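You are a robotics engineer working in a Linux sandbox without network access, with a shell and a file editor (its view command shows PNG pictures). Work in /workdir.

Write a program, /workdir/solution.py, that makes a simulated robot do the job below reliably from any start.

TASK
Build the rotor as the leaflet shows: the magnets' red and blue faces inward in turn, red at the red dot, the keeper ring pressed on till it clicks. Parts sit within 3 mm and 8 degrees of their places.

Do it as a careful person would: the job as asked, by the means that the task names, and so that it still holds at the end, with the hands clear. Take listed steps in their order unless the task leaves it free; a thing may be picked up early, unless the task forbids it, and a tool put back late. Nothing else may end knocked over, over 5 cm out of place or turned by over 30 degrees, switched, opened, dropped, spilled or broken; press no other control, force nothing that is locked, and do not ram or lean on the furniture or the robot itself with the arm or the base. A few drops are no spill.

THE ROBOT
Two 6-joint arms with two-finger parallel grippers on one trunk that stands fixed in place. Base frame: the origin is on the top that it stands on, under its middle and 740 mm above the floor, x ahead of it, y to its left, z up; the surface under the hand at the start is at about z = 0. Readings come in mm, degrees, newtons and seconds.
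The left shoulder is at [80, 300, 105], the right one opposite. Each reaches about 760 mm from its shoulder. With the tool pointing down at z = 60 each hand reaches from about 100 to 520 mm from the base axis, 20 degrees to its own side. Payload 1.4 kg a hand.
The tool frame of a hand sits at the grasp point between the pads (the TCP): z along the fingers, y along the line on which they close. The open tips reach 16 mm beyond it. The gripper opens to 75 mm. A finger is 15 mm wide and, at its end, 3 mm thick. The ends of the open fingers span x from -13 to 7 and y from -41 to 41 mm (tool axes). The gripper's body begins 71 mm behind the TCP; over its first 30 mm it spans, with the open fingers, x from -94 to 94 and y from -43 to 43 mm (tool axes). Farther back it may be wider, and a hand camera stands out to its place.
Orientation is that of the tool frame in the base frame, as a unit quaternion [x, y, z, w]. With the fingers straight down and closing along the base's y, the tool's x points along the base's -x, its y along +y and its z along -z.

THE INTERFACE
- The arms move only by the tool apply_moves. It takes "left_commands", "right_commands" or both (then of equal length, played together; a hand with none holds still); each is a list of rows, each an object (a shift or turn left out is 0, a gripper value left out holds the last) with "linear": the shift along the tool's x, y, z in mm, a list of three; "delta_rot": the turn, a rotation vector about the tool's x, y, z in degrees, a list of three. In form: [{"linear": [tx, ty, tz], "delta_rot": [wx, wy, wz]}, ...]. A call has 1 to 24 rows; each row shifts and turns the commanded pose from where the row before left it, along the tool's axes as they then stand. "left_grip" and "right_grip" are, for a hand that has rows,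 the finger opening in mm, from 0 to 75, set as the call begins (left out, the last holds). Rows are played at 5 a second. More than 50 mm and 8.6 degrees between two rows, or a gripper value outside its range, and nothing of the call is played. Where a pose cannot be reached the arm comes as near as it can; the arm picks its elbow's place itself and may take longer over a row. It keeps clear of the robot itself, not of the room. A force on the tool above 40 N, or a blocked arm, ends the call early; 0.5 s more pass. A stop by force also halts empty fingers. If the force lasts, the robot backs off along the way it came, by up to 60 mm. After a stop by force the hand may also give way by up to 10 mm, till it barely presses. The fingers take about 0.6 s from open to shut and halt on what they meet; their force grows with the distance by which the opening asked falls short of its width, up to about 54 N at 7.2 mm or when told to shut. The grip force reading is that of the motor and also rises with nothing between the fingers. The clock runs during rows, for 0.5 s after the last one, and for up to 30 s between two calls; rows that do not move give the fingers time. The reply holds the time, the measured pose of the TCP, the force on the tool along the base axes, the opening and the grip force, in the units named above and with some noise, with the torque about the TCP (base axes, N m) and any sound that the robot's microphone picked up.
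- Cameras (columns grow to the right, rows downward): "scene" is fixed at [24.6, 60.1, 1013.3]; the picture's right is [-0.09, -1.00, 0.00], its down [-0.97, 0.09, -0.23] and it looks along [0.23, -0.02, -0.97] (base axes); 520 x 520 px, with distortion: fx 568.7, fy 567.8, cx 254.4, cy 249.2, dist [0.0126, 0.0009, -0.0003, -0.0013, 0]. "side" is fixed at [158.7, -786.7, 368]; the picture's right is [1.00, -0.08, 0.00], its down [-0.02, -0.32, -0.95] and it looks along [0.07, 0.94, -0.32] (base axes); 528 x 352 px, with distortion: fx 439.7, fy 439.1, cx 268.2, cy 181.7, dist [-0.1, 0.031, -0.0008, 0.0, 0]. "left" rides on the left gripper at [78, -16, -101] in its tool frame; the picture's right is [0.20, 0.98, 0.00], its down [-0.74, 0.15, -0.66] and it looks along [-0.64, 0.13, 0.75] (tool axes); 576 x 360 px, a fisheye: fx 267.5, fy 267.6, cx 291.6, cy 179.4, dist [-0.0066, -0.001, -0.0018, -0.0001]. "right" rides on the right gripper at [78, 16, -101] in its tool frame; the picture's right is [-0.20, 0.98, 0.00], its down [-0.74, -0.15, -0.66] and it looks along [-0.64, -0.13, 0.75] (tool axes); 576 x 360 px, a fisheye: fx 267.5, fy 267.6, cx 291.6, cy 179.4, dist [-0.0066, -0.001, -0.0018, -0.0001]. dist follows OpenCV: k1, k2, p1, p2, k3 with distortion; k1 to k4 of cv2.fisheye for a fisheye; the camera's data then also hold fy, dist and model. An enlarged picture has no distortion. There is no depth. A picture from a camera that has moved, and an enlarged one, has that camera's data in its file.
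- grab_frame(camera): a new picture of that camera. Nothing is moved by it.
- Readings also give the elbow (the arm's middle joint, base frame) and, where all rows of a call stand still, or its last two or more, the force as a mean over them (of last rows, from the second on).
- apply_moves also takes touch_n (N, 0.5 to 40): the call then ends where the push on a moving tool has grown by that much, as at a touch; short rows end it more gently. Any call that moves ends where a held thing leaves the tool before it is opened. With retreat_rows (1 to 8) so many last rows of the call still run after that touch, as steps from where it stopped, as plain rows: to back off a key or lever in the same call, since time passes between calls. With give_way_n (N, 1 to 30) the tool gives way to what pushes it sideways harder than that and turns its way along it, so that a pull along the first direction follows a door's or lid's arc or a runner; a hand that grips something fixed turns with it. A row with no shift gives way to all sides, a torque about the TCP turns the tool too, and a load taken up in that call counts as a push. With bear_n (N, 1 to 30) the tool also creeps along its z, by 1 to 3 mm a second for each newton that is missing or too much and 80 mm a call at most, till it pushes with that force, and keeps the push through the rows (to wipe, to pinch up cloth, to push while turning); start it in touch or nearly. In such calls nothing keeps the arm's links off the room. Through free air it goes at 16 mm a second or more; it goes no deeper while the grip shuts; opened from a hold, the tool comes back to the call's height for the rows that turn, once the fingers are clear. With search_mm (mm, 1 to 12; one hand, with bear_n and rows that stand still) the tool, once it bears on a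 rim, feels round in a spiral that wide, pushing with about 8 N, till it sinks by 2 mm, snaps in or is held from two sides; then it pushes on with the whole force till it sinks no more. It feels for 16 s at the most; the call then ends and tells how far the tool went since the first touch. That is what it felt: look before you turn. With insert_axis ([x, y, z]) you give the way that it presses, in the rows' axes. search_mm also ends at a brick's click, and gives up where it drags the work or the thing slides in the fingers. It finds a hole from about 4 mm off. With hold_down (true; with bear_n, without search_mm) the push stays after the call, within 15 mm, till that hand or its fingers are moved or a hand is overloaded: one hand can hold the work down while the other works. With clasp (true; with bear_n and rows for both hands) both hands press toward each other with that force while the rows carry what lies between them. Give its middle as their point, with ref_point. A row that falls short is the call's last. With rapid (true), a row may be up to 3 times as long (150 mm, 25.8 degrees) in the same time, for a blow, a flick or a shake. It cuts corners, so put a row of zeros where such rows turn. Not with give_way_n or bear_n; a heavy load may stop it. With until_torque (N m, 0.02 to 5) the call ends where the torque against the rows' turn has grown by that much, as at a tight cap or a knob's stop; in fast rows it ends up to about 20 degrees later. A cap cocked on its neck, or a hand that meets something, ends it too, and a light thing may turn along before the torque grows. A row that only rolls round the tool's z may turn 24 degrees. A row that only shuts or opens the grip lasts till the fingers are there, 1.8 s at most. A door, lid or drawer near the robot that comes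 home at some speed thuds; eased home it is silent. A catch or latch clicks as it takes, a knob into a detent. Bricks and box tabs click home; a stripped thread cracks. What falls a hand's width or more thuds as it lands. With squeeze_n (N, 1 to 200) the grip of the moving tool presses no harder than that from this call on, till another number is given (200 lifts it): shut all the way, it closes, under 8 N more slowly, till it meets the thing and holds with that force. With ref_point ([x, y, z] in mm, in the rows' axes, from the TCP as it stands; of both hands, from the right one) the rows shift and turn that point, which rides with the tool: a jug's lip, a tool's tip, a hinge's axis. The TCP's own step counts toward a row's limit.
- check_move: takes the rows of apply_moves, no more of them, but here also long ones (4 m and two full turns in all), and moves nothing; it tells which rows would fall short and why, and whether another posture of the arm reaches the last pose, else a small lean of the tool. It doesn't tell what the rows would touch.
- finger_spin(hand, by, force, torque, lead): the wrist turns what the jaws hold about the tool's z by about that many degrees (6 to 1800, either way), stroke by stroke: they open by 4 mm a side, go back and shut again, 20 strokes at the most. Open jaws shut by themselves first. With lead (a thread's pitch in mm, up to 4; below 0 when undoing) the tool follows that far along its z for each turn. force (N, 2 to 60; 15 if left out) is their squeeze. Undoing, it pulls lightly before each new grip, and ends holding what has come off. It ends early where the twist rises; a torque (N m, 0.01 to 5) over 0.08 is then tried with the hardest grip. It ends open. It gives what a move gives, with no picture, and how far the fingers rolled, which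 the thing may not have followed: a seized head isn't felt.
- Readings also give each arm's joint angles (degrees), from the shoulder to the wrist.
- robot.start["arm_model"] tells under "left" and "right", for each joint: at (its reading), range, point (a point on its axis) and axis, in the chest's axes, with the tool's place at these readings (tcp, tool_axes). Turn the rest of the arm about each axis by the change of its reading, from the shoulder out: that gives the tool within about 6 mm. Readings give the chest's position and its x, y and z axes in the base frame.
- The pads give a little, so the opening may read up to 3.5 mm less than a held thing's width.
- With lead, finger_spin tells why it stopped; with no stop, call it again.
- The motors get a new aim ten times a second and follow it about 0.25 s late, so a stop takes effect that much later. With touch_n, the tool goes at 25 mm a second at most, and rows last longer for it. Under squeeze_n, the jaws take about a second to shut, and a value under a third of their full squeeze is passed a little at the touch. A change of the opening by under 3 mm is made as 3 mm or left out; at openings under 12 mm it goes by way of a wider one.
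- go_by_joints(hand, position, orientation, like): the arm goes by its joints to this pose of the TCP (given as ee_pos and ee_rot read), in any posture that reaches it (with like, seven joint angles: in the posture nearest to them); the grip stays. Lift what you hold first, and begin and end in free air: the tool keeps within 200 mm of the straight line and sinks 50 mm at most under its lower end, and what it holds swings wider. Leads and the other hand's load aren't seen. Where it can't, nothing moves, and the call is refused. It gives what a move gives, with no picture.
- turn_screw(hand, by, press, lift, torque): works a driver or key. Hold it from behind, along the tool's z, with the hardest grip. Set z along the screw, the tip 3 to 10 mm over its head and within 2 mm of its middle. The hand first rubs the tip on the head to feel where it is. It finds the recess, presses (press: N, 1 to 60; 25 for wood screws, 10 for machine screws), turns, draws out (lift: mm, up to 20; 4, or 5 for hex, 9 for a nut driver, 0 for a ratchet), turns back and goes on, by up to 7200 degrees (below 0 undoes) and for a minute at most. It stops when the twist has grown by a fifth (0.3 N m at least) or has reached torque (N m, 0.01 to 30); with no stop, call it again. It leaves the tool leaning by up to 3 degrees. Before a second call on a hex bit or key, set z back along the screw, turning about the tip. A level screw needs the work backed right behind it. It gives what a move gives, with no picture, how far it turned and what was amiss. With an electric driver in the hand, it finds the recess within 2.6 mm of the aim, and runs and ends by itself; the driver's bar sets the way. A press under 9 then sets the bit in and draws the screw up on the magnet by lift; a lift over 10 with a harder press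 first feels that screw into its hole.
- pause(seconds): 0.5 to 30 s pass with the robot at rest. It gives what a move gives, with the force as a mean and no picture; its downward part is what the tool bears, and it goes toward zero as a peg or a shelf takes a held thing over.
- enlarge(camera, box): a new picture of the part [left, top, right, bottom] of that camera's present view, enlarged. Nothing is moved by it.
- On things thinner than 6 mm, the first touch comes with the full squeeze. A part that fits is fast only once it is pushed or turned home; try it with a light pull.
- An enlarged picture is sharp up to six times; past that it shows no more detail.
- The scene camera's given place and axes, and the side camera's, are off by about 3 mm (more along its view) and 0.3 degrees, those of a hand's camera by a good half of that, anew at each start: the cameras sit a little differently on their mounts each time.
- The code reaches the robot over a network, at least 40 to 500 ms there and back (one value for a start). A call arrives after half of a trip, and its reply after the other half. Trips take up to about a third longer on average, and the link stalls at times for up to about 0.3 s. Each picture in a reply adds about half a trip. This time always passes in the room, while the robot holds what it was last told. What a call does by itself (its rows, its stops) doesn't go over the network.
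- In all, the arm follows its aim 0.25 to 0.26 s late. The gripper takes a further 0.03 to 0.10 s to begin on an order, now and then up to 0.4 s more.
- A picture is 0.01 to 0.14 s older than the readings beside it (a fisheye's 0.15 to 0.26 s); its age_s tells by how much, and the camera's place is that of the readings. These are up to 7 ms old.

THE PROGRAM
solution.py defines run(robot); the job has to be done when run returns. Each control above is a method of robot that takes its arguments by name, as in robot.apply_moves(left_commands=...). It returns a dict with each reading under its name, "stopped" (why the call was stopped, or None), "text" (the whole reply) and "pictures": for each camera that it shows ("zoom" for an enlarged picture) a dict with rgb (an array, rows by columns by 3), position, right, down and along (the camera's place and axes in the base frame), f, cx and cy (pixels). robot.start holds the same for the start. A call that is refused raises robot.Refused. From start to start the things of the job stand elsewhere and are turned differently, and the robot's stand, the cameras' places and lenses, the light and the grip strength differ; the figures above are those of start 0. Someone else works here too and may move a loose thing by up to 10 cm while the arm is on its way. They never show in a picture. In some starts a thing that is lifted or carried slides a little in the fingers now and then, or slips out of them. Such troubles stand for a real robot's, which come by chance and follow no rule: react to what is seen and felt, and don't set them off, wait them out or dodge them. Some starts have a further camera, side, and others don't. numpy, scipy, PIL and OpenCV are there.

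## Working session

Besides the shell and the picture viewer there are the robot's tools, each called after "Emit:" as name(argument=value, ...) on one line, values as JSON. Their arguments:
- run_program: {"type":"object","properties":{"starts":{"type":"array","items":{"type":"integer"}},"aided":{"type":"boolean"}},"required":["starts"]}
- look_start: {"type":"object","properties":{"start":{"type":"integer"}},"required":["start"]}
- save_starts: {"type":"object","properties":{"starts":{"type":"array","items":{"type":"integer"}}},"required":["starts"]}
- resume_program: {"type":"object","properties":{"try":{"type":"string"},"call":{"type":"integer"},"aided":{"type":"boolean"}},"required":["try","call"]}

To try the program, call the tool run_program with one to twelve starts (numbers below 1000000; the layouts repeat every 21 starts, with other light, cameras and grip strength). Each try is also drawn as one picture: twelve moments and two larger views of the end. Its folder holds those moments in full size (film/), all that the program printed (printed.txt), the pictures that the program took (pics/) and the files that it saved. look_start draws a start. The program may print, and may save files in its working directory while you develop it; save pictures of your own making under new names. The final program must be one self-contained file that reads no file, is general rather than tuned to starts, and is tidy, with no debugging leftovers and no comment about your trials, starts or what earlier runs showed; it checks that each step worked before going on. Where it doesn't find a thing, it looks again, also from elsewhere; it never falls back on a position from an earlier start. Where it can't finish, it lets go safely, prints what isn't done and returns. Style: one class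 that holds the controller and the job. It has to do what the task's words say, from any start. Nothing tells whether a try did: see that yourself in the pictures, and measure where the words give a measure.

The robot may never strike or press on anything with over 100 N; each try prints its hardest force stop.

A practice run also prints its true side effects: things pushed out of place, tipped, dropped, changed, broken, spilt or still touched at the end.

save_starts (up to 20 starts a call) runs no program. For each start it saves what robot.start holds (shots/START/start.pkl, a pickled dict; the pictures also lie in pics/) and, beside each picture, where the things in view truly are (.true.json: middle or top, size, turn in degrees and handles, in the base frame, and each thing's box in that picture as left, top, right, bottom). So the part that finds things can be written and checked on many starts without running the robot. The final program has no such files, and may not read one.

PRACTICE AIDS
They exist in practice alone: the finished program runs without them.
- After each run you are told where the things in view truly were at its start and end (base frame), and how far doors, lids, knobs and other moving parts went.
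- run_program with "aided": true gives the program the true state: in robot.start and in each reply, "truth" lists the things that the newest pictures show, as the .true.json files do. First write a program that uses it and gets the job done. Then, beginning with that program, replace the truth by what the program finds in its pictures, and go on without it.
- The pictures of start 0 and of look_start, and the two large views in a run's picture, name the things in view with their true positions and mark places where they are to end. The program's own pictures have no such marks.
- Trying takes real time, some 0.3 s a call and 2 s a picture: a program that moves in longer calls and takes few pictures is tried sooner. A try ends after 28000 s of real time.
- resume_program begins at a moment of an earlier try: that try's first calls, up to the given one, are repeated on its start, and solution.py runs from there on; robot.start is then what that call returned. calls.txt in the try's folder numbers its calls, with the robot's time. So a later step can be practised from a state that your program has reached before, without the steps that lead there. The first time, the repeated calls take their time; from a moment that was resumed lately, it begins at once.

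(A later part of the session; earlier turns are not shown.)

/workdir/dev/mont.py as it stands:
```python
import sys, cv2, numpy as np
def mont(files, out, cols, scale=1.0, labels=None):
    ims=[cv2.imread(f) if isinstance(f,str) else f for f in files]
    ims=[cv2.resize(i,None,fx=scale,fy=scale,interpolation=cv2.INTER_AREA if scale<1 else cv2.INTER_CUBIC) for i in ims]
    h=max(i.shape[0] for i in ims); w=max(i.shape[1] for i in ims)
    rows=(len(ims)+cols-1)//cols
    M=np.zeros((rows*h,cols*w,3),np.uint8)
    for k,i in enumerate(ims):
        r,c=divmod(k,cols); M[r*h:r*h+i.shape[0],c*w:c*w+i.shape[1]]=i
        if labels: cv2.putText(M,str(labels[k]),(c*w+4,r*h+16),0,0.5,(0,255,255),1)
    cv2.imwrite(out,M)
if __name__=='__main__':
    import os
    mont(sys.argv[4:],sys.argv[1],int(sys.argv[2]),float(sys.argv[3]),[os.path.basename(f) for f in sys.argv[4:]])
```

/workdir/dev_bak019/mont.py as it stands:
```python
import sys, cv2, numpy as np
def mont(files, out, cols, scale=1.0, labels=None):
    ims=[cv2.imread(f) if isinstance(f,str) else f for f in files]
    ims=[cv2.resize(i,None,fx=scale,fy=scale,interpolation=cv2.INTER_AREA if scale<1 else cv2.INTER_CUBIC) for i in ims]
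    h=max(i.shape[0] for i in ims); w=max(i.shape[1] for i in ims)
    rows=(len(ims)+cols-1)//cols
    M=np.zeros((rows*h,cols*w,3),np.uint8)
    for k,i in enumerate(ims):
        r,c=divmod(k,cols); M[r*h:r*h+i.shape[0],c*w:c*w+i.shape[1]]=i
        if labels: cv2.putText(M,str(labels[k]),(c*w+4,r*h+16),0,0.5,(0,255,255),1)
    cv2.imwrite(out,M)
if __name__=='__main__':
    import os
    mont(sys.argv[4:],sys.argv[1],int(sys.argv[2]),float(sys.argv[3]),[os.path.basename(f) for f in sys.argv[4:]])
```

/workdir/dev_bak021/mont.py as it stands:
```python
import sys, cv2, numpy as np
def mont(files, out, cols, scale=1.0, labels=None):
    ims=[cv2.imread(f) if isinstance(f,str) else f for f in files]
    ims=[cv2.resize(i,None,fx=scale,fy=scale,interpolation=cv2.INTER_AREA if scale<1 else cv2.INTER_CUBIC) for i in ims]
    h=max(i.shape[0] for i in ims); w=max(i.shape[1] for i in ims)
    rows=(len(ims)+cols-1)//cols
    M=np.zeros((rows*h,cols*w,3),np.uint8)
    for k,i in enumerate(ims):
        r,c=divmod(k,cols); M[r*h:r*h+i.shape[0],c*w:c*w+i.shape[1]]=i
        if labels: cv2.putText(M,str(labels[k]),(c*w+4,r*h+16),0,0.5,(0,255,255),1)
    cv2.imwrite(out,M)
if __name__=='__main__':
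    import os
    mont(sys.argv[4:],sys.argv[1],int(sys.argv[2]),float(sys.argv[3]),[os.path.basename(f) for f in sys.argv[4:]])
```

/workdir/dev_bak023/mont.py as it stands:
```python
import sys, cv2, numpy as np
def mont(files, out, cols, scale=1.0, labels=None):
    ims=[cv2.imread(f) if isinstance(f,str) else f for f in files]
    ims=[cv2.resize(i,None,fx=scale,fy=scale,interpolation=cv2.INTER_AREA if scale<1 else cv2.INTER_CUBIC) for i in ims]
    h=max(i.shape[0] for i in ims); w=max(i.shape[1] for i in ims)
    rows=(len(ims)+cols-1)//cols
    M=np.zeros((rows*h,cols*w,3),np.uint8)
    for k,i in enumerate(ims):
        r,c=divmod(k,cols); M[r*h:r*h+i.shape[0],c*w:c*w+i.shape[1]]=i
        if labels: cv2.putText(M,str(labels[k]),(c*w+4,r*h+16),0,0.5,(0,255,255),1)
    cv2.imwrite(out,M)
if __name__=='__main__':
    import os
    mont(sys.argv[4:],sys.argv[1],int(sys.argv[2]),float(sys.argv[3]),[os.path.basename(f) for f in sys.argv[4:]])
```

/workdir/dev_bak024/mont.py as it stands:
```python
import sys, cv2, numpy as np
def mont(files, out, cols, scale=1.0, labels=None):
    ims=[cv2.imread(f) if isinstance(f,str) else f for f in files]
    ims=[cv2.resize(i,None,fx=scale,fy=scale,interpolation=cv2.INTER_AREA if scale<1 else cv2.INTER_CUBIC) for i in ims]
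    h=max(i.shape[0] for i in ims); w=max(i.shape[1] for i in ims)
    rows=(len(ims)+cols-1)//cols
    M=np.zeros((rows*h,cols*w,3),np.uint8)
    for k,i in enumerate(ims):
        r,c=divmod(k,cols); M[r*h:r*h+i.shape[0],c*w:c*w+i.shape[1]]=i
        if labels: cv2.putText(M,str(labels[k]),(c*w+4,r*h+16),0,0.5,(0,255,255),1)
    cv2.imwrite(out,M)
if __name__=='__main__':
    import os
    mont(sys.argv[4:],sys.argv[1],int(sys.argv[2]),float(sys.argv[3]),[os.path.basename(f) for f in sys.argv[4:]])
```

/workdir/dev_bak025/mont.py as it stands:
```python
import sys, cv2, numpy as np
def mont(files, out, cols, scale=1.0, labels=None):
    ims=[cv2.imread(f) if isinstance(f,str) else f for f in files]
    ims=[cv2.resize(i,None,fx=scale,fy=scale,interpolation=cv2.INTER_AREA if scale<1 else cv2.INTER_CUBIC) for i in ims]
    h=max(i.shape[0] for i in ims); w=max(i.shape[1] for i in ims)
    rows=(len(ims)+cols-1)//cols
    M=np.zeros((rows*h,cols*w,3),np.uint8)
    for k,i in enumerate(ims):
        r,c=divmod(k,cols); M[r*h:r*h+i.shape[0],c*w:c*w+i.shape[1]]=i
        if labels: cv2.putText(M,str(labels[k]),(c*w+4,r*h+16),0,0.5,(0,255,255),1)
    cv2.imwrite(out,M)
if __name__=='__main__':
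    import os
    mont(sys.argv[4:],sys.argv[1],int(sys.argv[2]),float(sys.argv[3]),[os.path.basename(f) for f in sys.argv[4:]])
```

```bash
cd /workdir && for s in 0 7 12 16; do echo "== $s"; grep -E "STRAY|MISSED|DONE|DROP|TRUTH stray|\] stray|BLOCKED|!!" runs/026_start$s/log.txt | sed 's/  */ /g' | cut -c1-170; done
```

```text
== 0
[ 98 p19] DROP magnet 0.85
[ 105 p19] MISSED dropped on purpose
[ 122 p25] stray 0.94 [368. 17.3 0. ]
[ 128 p27] TRUTH stray rotor m [360.0, 21.0, 35.0] yaw 167.00 tilt 90 [26.0, 45.0]
[ 128 p27] STRAY at [366.1 20.7 34.9] [ 86.8 47. -16.2] w 30.00 tool [371.9 15.8 38.7] -19.00 7.00 put [360. 181.3 14. ] -0.00 7.00
[ 161 p29] stray 0.96 [358. 181.3 0. ]
[ 165 p31] TRUTH stray rotor m [353.0, 180.0, 3.0] yaw -178.00 tilt 90 [0.0, 5.0]
[ 165 p31] STRAY at [356.3 182.9 1.9] [100. 0. -0.] w 24.00 tool [356. 190.9 0.8] 91.45 38.00 put [325.1 217.3 20. ] -0.00 52.00
[ 217 p33] stray 0.68 [336. 217.3 0. ]
[ 222 p35] TRUTH stray rotor m [328.0, 213.0, 15.0] yaw 89.00 tilt 180 [0.0, 30.0]
[ 222 p35] STRAY at [331.6 216.1 14.5] [ -0. -0. 100.] w 5.00 tool [331.6 216.1 23. ] -91.16 0.00 put
[ 260 p43] DONE 0
[ 275 p45] DROP magnet 0.92
[ 280 p45] MISSED dropped on purpose
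[ 295 p51] stray 0.97 [338. 61.3 0. ]
[ 301 p53] STRAY at [337.5 58.8 28.7] [-100. 0. -0.] w 30.00 tool [337.5 58.8 24.2] -127.53 0.00 put [360. 181.3 -2. ] -0.00 0.00
[ 341 p55] stray 0.91 [360. 181.3 0. ]
[ 346 p57] STRAY at [359.3 181.3 2.4] [-100. -0. 0.] w 24.00 tool [359.3 189.3 1.3] 89.87 38.00 put [360. 180.2 20. ] -90.00 52.00
[ 396 p59] stray 0.43 [368. 181.3 0. ]
[ 401 p61] STRAY at [360.1 178.7 14. ] [ -0. -0. 100.] w 5.00 tool [360.1 178.7 22.5] -0.60 0.00 put
[ 440 p71] DONE 2
[ 457 p73] DROP magnet 0.92
[ 462 p73] MISSED dropped on purpose
[ 481 p79] stray 0.75 [278. 79.3 0. ]
[ 487 p81] STRAY at [275.6 77.1 25.9] [ 0. -0. 100.] w 5.00 tool [275.6 77.1 34.4] 55.08 0.00 put
[ 501 p82] MISSED the fingers did not close on the part
[ 522 p88] stray 0.98 [272. 83.3 0. ]
[ 528 p90] TRUTH stray rotor m [268.0, 81.0, 15.0] yaw 47.00 tilt 81 [10.0, 20.0]
[ 528 p90] STRAY at [272.2 80.4 15.7] [-100. 0. 0.] w 24.00 tool [272.2 80.4 11.2] -42.75 0.00 put [360. 181.3 -2. ] 90.00 0.00
[ 544 p91] MISSED the fingers did not close on the part
[ 568 p97] stray 0.98 [272. 83.3 0. ]
[ 579 p100] TRUTH stray rotor m [268.0, 81.0, 15.0] yaw 47.00 tilt 81 [10.0, 20.0]
[ 579 p100] STRAY at [273. 82.9 15.6] [-100. 0. -0.1] w 24.00 tool [273. 82.9 11.1] -42.88 0.00 put [360. 181.3 -2. ] -90.00 0.00
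[ 596 p101] MISSED the fingers did not close on the part
[ 619 p107] stray 0.98 [272. 83.3 0. ]
[ 625 p109] TRUTH stray rotor m [267.0, 81.0, 15.0] yaw 48.00 tilt 81 [10.0, 20.0]
[ 625 p109] STRAY at [271.9 80.6 15.6] [-100. 0. 0.] w 24.00 tool [271.9 80.6 11.1] -42.47 0.00 put [360. 181.3 -2. ] 90.00 0.00
[ 640 p110] MISSED the fingers did not close on the part
[ 663 p116] stray 0.98 [272. 83.3 0. ]
[ 675 p119] TRUTH stray rotor m [267.0, 81.0, 15.0] yaw 48.00 tilt 81 [10.0, 20.0]
[ 675 p119] STRAY at [273. 83. 15.3] [-100. 0. -0.1] w 24.00 tool [273. 83. 10.8] -42.54 0.00 put [360. 181.3 -2. ] -90.00 0.00
[ 690 p120] MISSED the fingers did not close on the part
== 7
[ 32 p10] MISSED the ring is no longer where it was
[ 109 p24] DROP magnet 0.97
[ 113 p24] MISSED dropped on purpose
[ 126 p30] stray 0.88 [378.3 25.2 0. ]
[ 131 p32] TRUTH stray rotor m [359.0, 27.0, 36.0] yaw -95.00 tilt 58 [26.0, 46.0]
[ 131 p32] STRAY at [372.1 21. 40.1] [ 84.8 8.4 -52.3] w 24.00 tool [380.8 23. 42.1] -2.15 0.00 put [396.3 145.2 12.9] -87.03 0.00
[ 164 p34] stray 0.93 [386.3 157.2 0. ]
[ 167 p36] TRUTH stray rotor m [377.0, 159.0, 3.0] yaw -178.00 tilt 90 [0.0, 5.0]
[ 167 p36] STRAY at [393.1 158.6 10.2] [100. 0. 0.] w 24.00 tool [392.9 166.6 9.1] 91.23 38.00 put [325.4 181.2 20. ] -0.00 52.00
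[ 218 p38] stray 0.86 [318.3 185.2 0. ]
[ 234 p42] STRAY at [331.8 188.3 14.6] [-100. 0.1 -0.1] w 24.00 tool [331.8 188.3 10.1] 2.21 0.00 put [360.3 181.2 -2. ] 90.00 0.00
[ 276 p44] stray 0.87 [344.3 179.2 0. ]
[ 292 p48] STRAY at [357.3 183.8 11.6] [-100. 0.1 0.1] w 24.00 tool [357. 191.8 10.5] 92.02 38.00 put [360.3 180.1 20. ] -90.03 51.96
[ 340 p50] stray 0.87 [340.3 151.2 0. ]
[ 355 p54] STRAY at [353.4 153.6 12.5] [-100. 0. 0.] w 24.00 tool [353. 161.6 11.4] 92.77 38.00 put [360.3 180.1 20. ] -90.02 51.98
[ 394 p55] MISSED a fallen magnet is not brought upright
[ 410 p61] stray 0.44 [342.3 171.2 0. ]
[ 420 p64] STRAY at [348.5 174.2 23.6] [ 0. -0. 100.] w 5.00 tool [348.5 174.2 32.1] 0.48 0.00 put
[ 456 p76] DONE 0
[ 474 p78] DROP magnet 0.92
[ 479 p78] MISSED dropped on purpose
[ 491 p84] stray 0.89 [376.3 87.2 0. ]
[ 508 p88] TRUTH stray rotor m [366.0, 83.0, 15.0] yaw 47.00 tilt 90 [10.0, 20.0]
[ 508 p88] STRAY at [376.1 78. 17.4] [-100. 0.2 0. ] w 30.00 tool [376.1 78. 12.9] 46.10 0.00 put [360.3 181.2 -2. ] 0.00 0.00
[ 539 p90] stray 0.87 [358.3 177.2 0. ]
[ 543 p92] TRUTH stray rotor m [351.0, 178.0, 3.0] yaw 0.00 tilt 90 [0.0, 5.0]
[ 543 p92] STRAY at [361.9 180. 5.5] [-100. -0. 0.] w 24.00 tool [361.9 188. 4.4] 89.56 38.00 put [360.3 180.1 20. ] -90.00 52.00
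[ 585 p94] stray 0.47 [358.3 173.2 0. ]
[ 593 p97] STRAY at [355.7 177.1 18.5] [ -0. 0. -100.] w 5.00 tool [355.7 177.1 27. ] 0.61 0.00 put
[ 616 p103] BLOCKED
[ 626 p108] BLOCKED
[ 637 p115] BLOCKED
[ 657 p124] DONE 2
[ 673 p126] DROP magnet 0.83
[ 676 p126] MISSED dropped on purpose
[ 691 p132] stray 0.90 [244.3 77.2 0. ]
[ 696 p134] TRUTH stray rotor m [232.0, 78.0, 9.0] yaw -91.00 tilt 116 [0.0, 18.0]
[ 696 p134] STRAY at [240.5 76.5 10.5] [-90.3 6.7 42.5] w 24.00 tool [249.8 79. 10.9] 0.19 0.00 put [360.3 181.2 9.9] 91.81 0.00
[ 731 p136] stray 0.86 [366.3 161.2 0. ]
[ 746 p140] TRUTH stray rotor m [359.0, 162.0, 3.0] yaw 2.00 tilt 90 [0.0, 5.0]
[ 746 p140] STRAY at [366.7 168.8 1.4] [-100. -0. -0.] w 24.00 tool [366.5 176.8 0.3] 91.45 38.00 put [325.4 181.2 20. ] -0.00 52.00
[ 785 p141] mv l 4 tip [335.6 179.4 33.2] tilt [ 0.5 -54.7] yaw 1.6 w 39.70 F [0.1, -0.2, -0.9] !!left hand out of reach, approached as far as the arm can: row 1 (row 1: 
[ 797 p142] stray 0.86 [356.3 169.2 0. ]
[ 811 p146] TRUTH stray rotor m [349.0, 171.0, 3.0] yaw -92.00 tilt 90 [0.0, 5.0]
[ 811 p146] STRAY at [356.2 177.5 2. ] [-100. 0. -0.] w 24.00 tool [356.2 177.5 -2. ] -2.16 0.00 put [360.3 181.2 -1.5] 90.00 0.00
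[ 851 p148] stray 0.87 [366.3 169.2 0. ]
[ 867 p152] TRUTH stray rotor m [357.0, 169.0, 3.0] yaw 1.00 tilt 90 [0.0, 5.0]
[ 867 p152] STRAY at [364.5 177. 1.8] [-100. -0. -0.] w 24.00 tool [364.5 185. 0.7] 90.31 38.00 put [325.4 181.2 20. ] -0.00 52.00
[ 914 p154] stray 0.86 [358.3 169.2 0. ]
[ 917 p156] TRUTH stray rotor m [350.0, 171.0, 3.0] yaw -93.00 tilt 90 [0.0, 5.0]
[ 917 p156] STRAY at [356. 183.2 0.6] [-100. 0. -0.] w 24.00 tool [356. 183.2 -2. ] -2.78 0.00 put [360.3 181.2 -0.1] 90.00 0.00
[ 947 p157] MISSED a fallen magnet is not brought upright
[ 969 p163] stray 0.86 [364.3 167.2 0. ]
[ 984 p167] TRUTH stray rotor m [357.0, 168.0, 3.0] yaw 0.00 tilt 90 [0.0, 5.0]
[ 984 p167] STRAY at [364.3 174.6 1.4] [-100. -0. -0.] w 24.00 tool [364.2 182.6 0.3] 90.22 38.00 put [325.4 181.2 20. ] -0.00 52.00
[ 1029 p169] stray 0.86 [358.3 169.2 0. ]
[ 1033 p171] TRUTH stray rotor m [349.0, 170.0, 3.0] yaw -92.00 tilt 90 [0.0, 5.0]
[ 1033 p171] STRAY at [354.8 182.2 0.3] [-100. 0. -0.] w 24.00 tool [354.8 182.2 -2. ] -1.67 0.00 put [360.3 181.2 0.2] 90.00 0.00
[ 1068 p173] stray 0.87 [366.3 167.2 0. ]
[ 1084 p177] TRUTH stray rotor m [357.0, 169.0, 3.0] yaw 0.00 tilt 90 [0.0, 5.0]
[ 1084 p177] STRAY at [364.3 176.2 1.3] [-100. -0. -0.] w 24.00 tool [364.3 184.2 0.2] 89.66 38.00 put [325.4 181.2 20. ] -0.00 52.00
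[ 1130 p179] stray 0.38 [348.3 175.2 0. ]
[ 1133 p181] STRAY at [338.9 183. 13.2] [ 0. 0. 100.] w 5.00 tool [338.9 183. 21.7] -92.03 0.00 put
[ 1170 p194] DONE 4
[ 1192 p196] DROP magnet 0.77
[ 1196 p196] MISSED dropped on purpose
[ 1211 p202] stray 0.96 [268.3 -96.8 0. ]
[ 1216 p204] STRAY at [265.7 -96.9 6.1] [96.3 5.9 26.3] w 24.00 tool [255.4 -96.6 4.2] 12.44 0.00 put [ 324.3 -286.8 5.1] 89.07 0.00
[ 1251 p206] stray 0.95 [ 334.3 -274.8 0. ]
[ 1254 p208] STRAY at [ 324.8 -278.1 -0. ] [100. 0. 0.] w 24.00 tool [ 324.6 -286.1 -1.1] -92.01 38.00 put [ 325.4 -322.8 20. ] 0.00 52.00
[ 1291 p210] stray 0.63 [ 344.3 -322.8 0. ]
[ 1294 p212] STRAY at [ 334.4 -323.4 11.8] [-34.5 91.2 -22.4] w 30.00 tool [ 330.8 -331.6 18. ] -4.09 0.00 put [ 288.3 -358.8 21.3] -45.00 0.00
[ 1308 p213] MISSED the fingers did not close on the part
[ 1329 p219] stray 0.90 [ 320.3 -314.8 0. ]
[ 1332 p221] STRAY at [ 311.1 -319.1 0.1] [-100. 0. -0.] w 24.00 tool [ 311.1 -319.1 -2. ] 4.85 0.00 put [ 324.3 -286.8 0.4] -90.00 0.00
[ 1364 p223] stray 0.88 [ 334.3 -284.8 0. ]
[ 1367 p225] STRAY at [ 326.5 -287.1 0.4] [-100. -0. 0.] w 24.00 tool [ 326.5 -295.1 -0.7] -90.18 38.00 put [ 325.4 -286.8 20. ] 0.00 52.00
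[ 1407 p227] stray 0.46 [ 344.3 -286.8 0. ]
[ 1410 p229] STRAY at [ 335.5 -289. 12. ] [ 36.2 14.4 -92.1] w 24.00 tool [ 331.7 -287.5 19.4] -2.57 0.00 put [ 324.3 -286.8 23.9] -69.94 0.00
[ 1442 p231] stray 0.43 [ 340.3 -288.8 0. ]
[ 1450 p234] STRAY at [ 326.8 -286.5 12.3] [ 0. -0. 100.] w 5.00 tool [ 326.8 -286.5 20.8] 23.22 0.00 put
[ 1485 p244] DONE 6
== 12
[ 101 p19] DROP magnet 0.85
[ 108 p19] MISSED dropped on purpose
[ 124 p25] stray 0.83 [350.1 115.6 0. ]
[ 129 p27] TRUTH stray rotor m [347.0, 113.0, 29.0] yaw -19.00 tilt 90 [26.0, 31.0]
[ 129 p27] STRAY at [349.6 118.4 29.2] [-100. -0. 0.] w 30.00 tool [349.6 118.4 24.7] -19.25 0.00 put [360.1 361.6 -2. ] -0.00 0.00
[ 164 p29] stray 0.72 [362.1 365.6 0. ]
[ 173 p32] TRUTH stray rotor m [362.0, 359.0, 3.0] yaw -1.00 tilt 90 [0.0, 5.0]
[ 173 p32] STRAY at [360.3 363.5 1. ] [-100. -0. 0.] w 24.00 tool [360.2 355.5 -0.1] -90.35 38.00 put [325.2 361.6 20. ] 0.00 52.00
[ 195 p33] MISSED the fingers did not close on the part
[ 216 p39] stray 0.74 [310.1 307.6 0. ]
[ 233 p43] TRUTH stray rotor m [310.0, 304.0, 3.0] yaw 0.00 tilt 90 [0.0, 5.0]
[ 233 p43] STRAY at [306.6 307.9 10.8] [-56.7 82.3 -2.5] w 30.00 tool [311.4 307.8 13.5] 0.89 0.00 put [324.1 361.6 14.4] -0.00 0.00
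[ 249 p44] MISSED the fingers did not close on the part
[ 270 p50] stray 0.74 [312.1 309.6 0. ]
[ 275 p52] TRUTH stray rotor m [310.0, 304.0, 3.0] yaw 0.00 tilt 90 [0.0, 5.0]
[ 275 p52] STRAY at [310. 308. 0.6] [-100. -0. -0.] w 24.00 tool [310. 308. -2.] -89.39 0.00 put [324.1 289.6 -0.1] 90.00 0.00
[ 316 p54] stray 0.73 [326.1 291.6 0. ]
[ 319 p56] TRUTH stray rotor m [325.0, 287.0, 3.0] yaw 180.00 tilt 90 [0.0, 5.0]
[ 319 p56] STRAY at [325.7 291.5 0.9] [-100. -0. -0.] w 24.00 tool [325.7 299.5 -0.2] 90.03 38.00 put [325.2 289.6 20. ] -0.00 52.00
[ 366 p58] stray 0.09 [326.1 295.6 0. ]
[ 370 p59] stray 0.64 [334.1 293.6 0. ]
[ 373 p61] TRUTH stray rotor m [325.0, 285.0, 15.0] yaw 89.00 tilt 0 [0.0, 30.0]
[ 373 p61] STRAY at [325.2 288.9 13.3] [ 0. 0. 100.] w 5.00 tool [325.2 288.9 21.8] 89.61 0.00 put
[ 417 p69] DONE 0
[ 434 p71] DROP magnet 0.92
[ 440 p71] MISSED dropped on purpose
[ 453 p77] stray 0.85 [330.1 165.6 0. ]
[ 459 p79] TRUTH stray rotor m [328.0, 157.0, 29.0] yaw -1.00 tilt 90 [26.0, 31.0]
[ 459 p79] STRAY at [332.1 162.8 28.4] [-100. -0. 0.] w 24.00 tool [332.1 162.8 24. ] -90.80 0.00 put [396.1 253.6 -1.9] 90.00 0.00
[ 500 p81] stray 0.75 [396.1 251.6 0. ]
[ 504 p83] TRUTH stray rotor m [395.0, 246.0, 3.0] yaw 179.00 tilt 90 [0.0, 5.0]
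[ 504 p83] STRAY at [396.5 251.8 3.5] [-100. -0. -0.] w 24.00 tool [396.6 259.8 2.4] 89.45 38.00 put [432.9 252.9 20. ] -45.00 52.00
[ 552 p85] stray 0.38 [436.1 255.6 0. ]
[ 556 p87] TRUTH stray rotor m [434.0, 245.0, 15.0] yaw 45.00 tilt 0 [0.0, 30.0]
[ 556 p87] STRAY at [436.9 251.5 15.3] [ -0. 0. 100.] w 5.00 tool [436.9 251.5 23.8] 44.72 0.00 put
[ 594 p95] DONE 2
[ 614 p97] DROP magnet 0.96
[ 619 p97] MISSED dropped on purpose
[ 639 p103] stray 0.89 [236.1 199.6 0. ]
[ 644 p105] TRUTH stray rotor m [234.0, 193.0, 10.0] yaw 98.00 tilt 118 [0.0, 20.0]
[ 644 p105] STRAY at [238.2 197. 10.8] [87.6 26.3 40.5] w 24.00 tool [248. 190.4 13.2] 1.89 0.00 put [324.1 289.6 13.8] 83.06 0.00
[ 665 p106] MISSED the fingers did not close on the part
[ 687 p112] stray 0.88 [230.1 199.6 0. ]
[ 693 p114] TRUTH stray rotor m [229.0, 194.0, 8.0] yaw 101.00 tilt 111 [0.0, 17.0]
[ 693 p114] STRAY at [232.1 198. 9.9] [ 93. 1.2 -36.8] w 24.00 tool [241.6 200.2 8.9] 13.45 0.00 put [324.1 289.6 7. ] -89.73 0.00
[ 737 p116] stray 0.87 [320.1 299.6 0. ]
[ 740 p118] TRUTH stray rotor m [320.0, 294.0, 3.0] yaw 0.00 tilt 90 [0.0, 5.0]
[ 740 p118] STRAY at [322.1 298.8 3.2] [100. 0. -0.] w 24.00 tool [322.2 306.8 2.1] 89.74 38.00 put [325.2 361.6 20. ] -0.00 52.00
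[ 797 p120] stray 0.16 [326.1 375.6 0. ]
[ 800 p122] TRUTH stray rotor m [328.0, 358.0, 15.0] yaw -90.00 tilt 0 [0.0, 30.0]
[ 800 p122] STRAY at [337.7 364.1 11.5] [-42.6 -1.6 90.5] w 24.00 tool [333.2 364. 17.3] -0.20 0.00 put [324.1 361.6 20.7] 88.03 0.00
[ 839 p124] stray 0.72 [320.1 337.6 0. ]
[ 848 p127] TRUTH stray rotor m [319.0, 333.0, 3.0] yaw -6.00 tilt 90 [0.0, 5.0]
[ 848 p127] STRAY at [319. 339.1 3.1] [-100. -0. 0.] w 24.00 tool [319. 339.1 -1.4] -96.11 0.00 put [324.1 361.6 -2. ] -90.00 0.00
[ 892 p129] stray 0.74 [322.1 365.6 0. ]
[ 896 p131] TRUTH stray rotor m [323.0, 359.0, 3.0] yaw 0.00 tilt 90 [0.0, 5.0]
[ 896 p131] STRAY at [322.3 363.8 5.4] [-100. 0. 0.] w 24.00 tool [322.3 363.8 0.9] 90.43 0.00 put [324.1 361.6 -2. ] -90.00 0.00
[ 945 p132] MISSED a fallen magnet is not brought upright
[ 969 p138] stray 0.74 [322.1 365.6 0. ]
[ 981 p141] TRUTH stray rotor m [323.0, 360.0, 3.0] yaw -180.00 tilt 90 [0.0, 5.0]
[ 981 p141] STRAY at [321.2 365.7 3.6] [-100. -0. 0.] w 24.00 tool [321.2 365.7 -0.9] -89.67 0.00 put [324.1 361.6 -2. ] -90.00 0.00
[ 1030 p143] stray 0.72 [324.1 363.6 0. ]
[ 1033 p145] TRUTH stray rotor m [323.0, 359.0, 3.0] yaw 180.00 tilt 90 [0.0, 5.0]
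[ 1033 p145] STRAY at [323.1 363.1 3.6] [-100. -0. -0.] w 24.00 tool [323.1 363.1 -0.9] -90.37 0.00 put [324.1 361.6 -2. ] -90.00 0.00
[ 1077 p147] stray 0.72 [324.1 365.6 0. ]
[ 1080 p149] TRUTH stray rotor m [324.0, 359.0, 3.0] yaw 180.00 tilt 90 [0.0, 5.0]
[ 1080 p149] STRAY at [323.2 363.6 5.8] [-100. 0. 0.] w 24.00 tool [323.3 355.6 4.7] -89.23 38.00 put [325.2 361.6 20. ] 0.00 52.00
[ 1136 p151] stray 0.18 [330.1 373.6 0. ]
[ 1139 p153] STRAY at [331. 364.7 16.1] [ -0. 0. 100.] w 5.00 tool [331. 364.7 24.6] 88.97 0.00 put
[ 1183 p161] DONE 4
[ 1209 p163] DROP magnet 0.76
[ 1216 p163] MISSED dropped on purpose
[ 1235 p169] stray 0.32 [268.1 51.6 0. ]
[ 1242 p171] TRUTH stray rotor m [269.0, 42.0, 15.0] yaw 159.00 tilt 0 [0.0, 30.0]
[ 1242 p171] STRAY at [273.1 52.1 17.5] [ 0. -0. -100.] w 5.00 tool [273.1 52.1 26. ] -20.35 0.00 put
[ 1288 p181] DONE 6
== 16
[ 32 p10] MISSED the ring is no longer where it was
[ 100 p20] DROP magnet 0.86
[ 103 p20] MISSED dropped on purpose
[ 117 p26] stray 0.71 [352.2 70. 0. ]
[ 126 p29] TRUTH stray rotor m [341.0, 55.0, 41.0] yaw -90.00 tilt 0 [26.0, 56.0]
[ 126 p29] STRAY at [342.9 66.9 38.1] [ -0. 0. 100.] w 5.00 tool [342.9 66.9 46.6] -89.61 0.00 put
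[ 161 p40] DONE 0
[ 178 p42] DROP magnet 0.94
[ 183 p42] MISSED dropped on purpose
[ 195 p48] stray 0.83 [304.2 54. 0. ]
[ 206 p51] TRUTH stray rotor m [302.0, 44.0, 29.0] yaw -70.00 tilt 90 [26.0, 31.0]
[ 206 p51] STRAY at [307.8 54.6 29.2] [-100. 0. 0.] w 24.00 tool [307.8 54.6 24.7] -159.78 0.00 put [360.2 182. -2. ] 90.00 0.00
[ 252 p53] stray 0.74 [364.2 184. 0. ]
[ 256 p55] TRUTH stray rotor m [361.0, 174.0, 3.0] yaw -180.00 tilt 90 [0.0, 5.0]
[ 256 p55] STRAY at [362.3 183.8 0.9] [-100. -0. 0.] w 24.00 tool [362.2 191.8 -0.2] 90.33 38.00 put [360.2 180.8 20. ] -90.00 52.00
[ 298 p57] stray 0.38 [370.2 188. 0. ]
[ 302 p59] TRUTH stray rotor m [361.0, 172.0, 15.0] yaw 0.00 tilt 0 [0.0, 30.0]
[ 302 p59] STRAY at [362.7 181.1 17.7] [ 9.6 86.7 -48.9] w 5.00 tool [367.7 182.2 26.7] -0.50 0.00 put [388.6 262.4 24.4] 41.91 25.00
[ 332 p61] stray 0.86 [386.2 266. 0. ]
[ 340 p64] TRUTH stray rotor m [382.0, 255.0, 3.0] yaw 42.00 tilt 90 [0.0, 5.0]
[ 340 p64] STRAY at [379.9 266.2 -0.7] [100. 0. 0.] w 24.00 tool [379.9 266.2 -2. ] -48.14 0.00 put [396.2 254. 1.2] 90.00 0.00
[ 378 p66] stray 0.86 [402.2 256. 0. ]
[ 381 p68] TRUTH stray rotor m [398.0, 244.0, 3.0] yaw 179.00 tilt 90 [0.0, 5.0]
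[ 381 p68] STRAY at [397.4 254.5 0.7] [100. 0. -0.] w 24.00 tool [397.5 262.5 -0.4] 89.40 38.00 put [433.3 254. 20. ] -0.00 52.00
[ 415 p69] MISSED a fallen magnet is not brought upright
[ 430 p75] stray 0.54 [450.2 258. 0. ]
[ 439 p78] STRAY at [437.4 254.8 12.6] [ 0. -0. 100.] w 5.00 tool [437.4 254.8 21.1] -91.08 0.00 put
[ 474 p86] DONE 2
[ 487 p88] DROP magnet 1.00
[ 491 p88] MISSED dropped on purpose
[ 506 p94] stray 0.86 [294.2 58. 0. ]
[ 515 p97] STRAY at [297.1 57.6 27.7] [-100. -0. -0.] w 24.00 tool [297.1 57.6 24. ] -14.90 0.00 put [360.2 182. -1.2] 90.00 0.00
[ 549 p99] stray 0.74 [368.2 184. 0. ]
[ 553 p101] STRAY at [362.7 182.4 1.1] [-100. -0. -0.] w 24.00 tool [362.8 190.4 -0. ] 89.38 38.00 put [325.3 182. 20. ] -0.00 52.00
[ 596 p103] stray 0.33 [336.2 188. 0. ]
[ 600 p105] STRAY at [335.4 179.9 10.8] [38.7 -1.8 92.2] w 24.00 tool [331.4 180.2 16.8] -2.41 0.00 put [360.2 182. 21. ] -87.53 0.00
[ 631 p107] stray 0.37 [370.2 196. 0. ]
[ 639 p110] STRAY at [358.5 191.3 11.5] [ -0. -0. 100.] w 24.00 tool [358.5 191.3 17.5] -85.35 0.00 put [360.2 182. 21. ] 75.23 0.00
[ 676 p112] stray 0.33 [374.2 188. 0. ]
[ 680 p114] STRAY at [363.1 182. 13.4] [ 0. 0. 100.] w 5.00 tool [363.1 182. 21.9] -15.56 0.00 put
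[ 711 p124] DONE 4
[ 733 p126] DROP magnet 0.85
[ 737 p126] MISSED dropped on purpose
[ 751 p132] stray 0.70 [292.2 -26. 0. ]
[ 756 p134] STRAY at [292.7 -28.9 25.5] [ 0. 0. 100.] w 5.00 tool [292.7 -28.9 34. ] 120.24 0.00 put
[ 789 p146] DONE 6
```

```bash
cd /workdir && awk '/\[  487 p81\] STRAY/,/\[  544 p91\] MISSED/' runs/026_start0/log.txt | grep -E " mv l| seek|STRAY" | sed 's/  */ /g; s/tilt \[[^]]*\]//' | cut -c1-130 | grep -v "tip \[2[45][0-9]" | (head -11; echo ...; tail -9); python3 dev/mont.py dev/m.png 3 0.55 $(ls runs/026_start0/fit_081_0.jpg runs/026_start0/fit_082_0.jpg runs/026_start0/fit_091_0.jpg)
```

```text
[ 487 p81] STRAY at [275.6 77.1 25.9] [ 0. -0. 100.] w 5.00 tool [275.6 77.1 34.4] 55.08 0.00 put
[ 495 p81] mv l 17 tip [276.6 78.9 71.4]  yaw 55.2 w 24.90 F [2.4, -2.1, 1.3] 
[ 496 p81] mv l 3 tip [274.1 77.6 52.9]  yaw 55.0 w 24.90 F [-0.6, 0.0, 1.2] 
[ 496 p82] seek 0.86 [273.8 78.3 25.2] [ -0.3 0. 100. ]
[ 499 p82] mv l 6 tip [275. 78.4 41. ]  yaw 55.2 w 24.60 F [0.0, -0.3, 8.9] 
[ 501 p82] mv l 6 tip [278. 76.3 38.1]  yaw 55.3 w 0.00 F [0.9, -0.8, 1.8] 
[ 503 p82] mv l 4 tip [275.2 78.1 35.2]  yaw 55.2 w 12.00 F [-1.1, 0.8, 1.5] 
[ 505 p82] mv l 5 tip [275.9 78.1 72.2]  yaw 55.2 w 12.00 F [0.2, 0.7, -2.0] 
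[ 506 p82] mv l 2 tip [286.9 58.3 72.6]  yaw 54.3 w 30.00 F [-2.3, 2.3, -0.8] 
[ 508 p82] mv l 2 tip [286.9 58.2 72.6]  yaw 54.3 w 30.00 F [-1.8, 1.6, -2.1] 
[ 511 p84] mv l 4 tip [289. 59.5 97.4]  yaw 54.6 w 30.00 F [0.0, 0.3, -1.4] 
...ls: cannot access 'runs/026_start0/fit_081_0.jpg': No such file or directory
```

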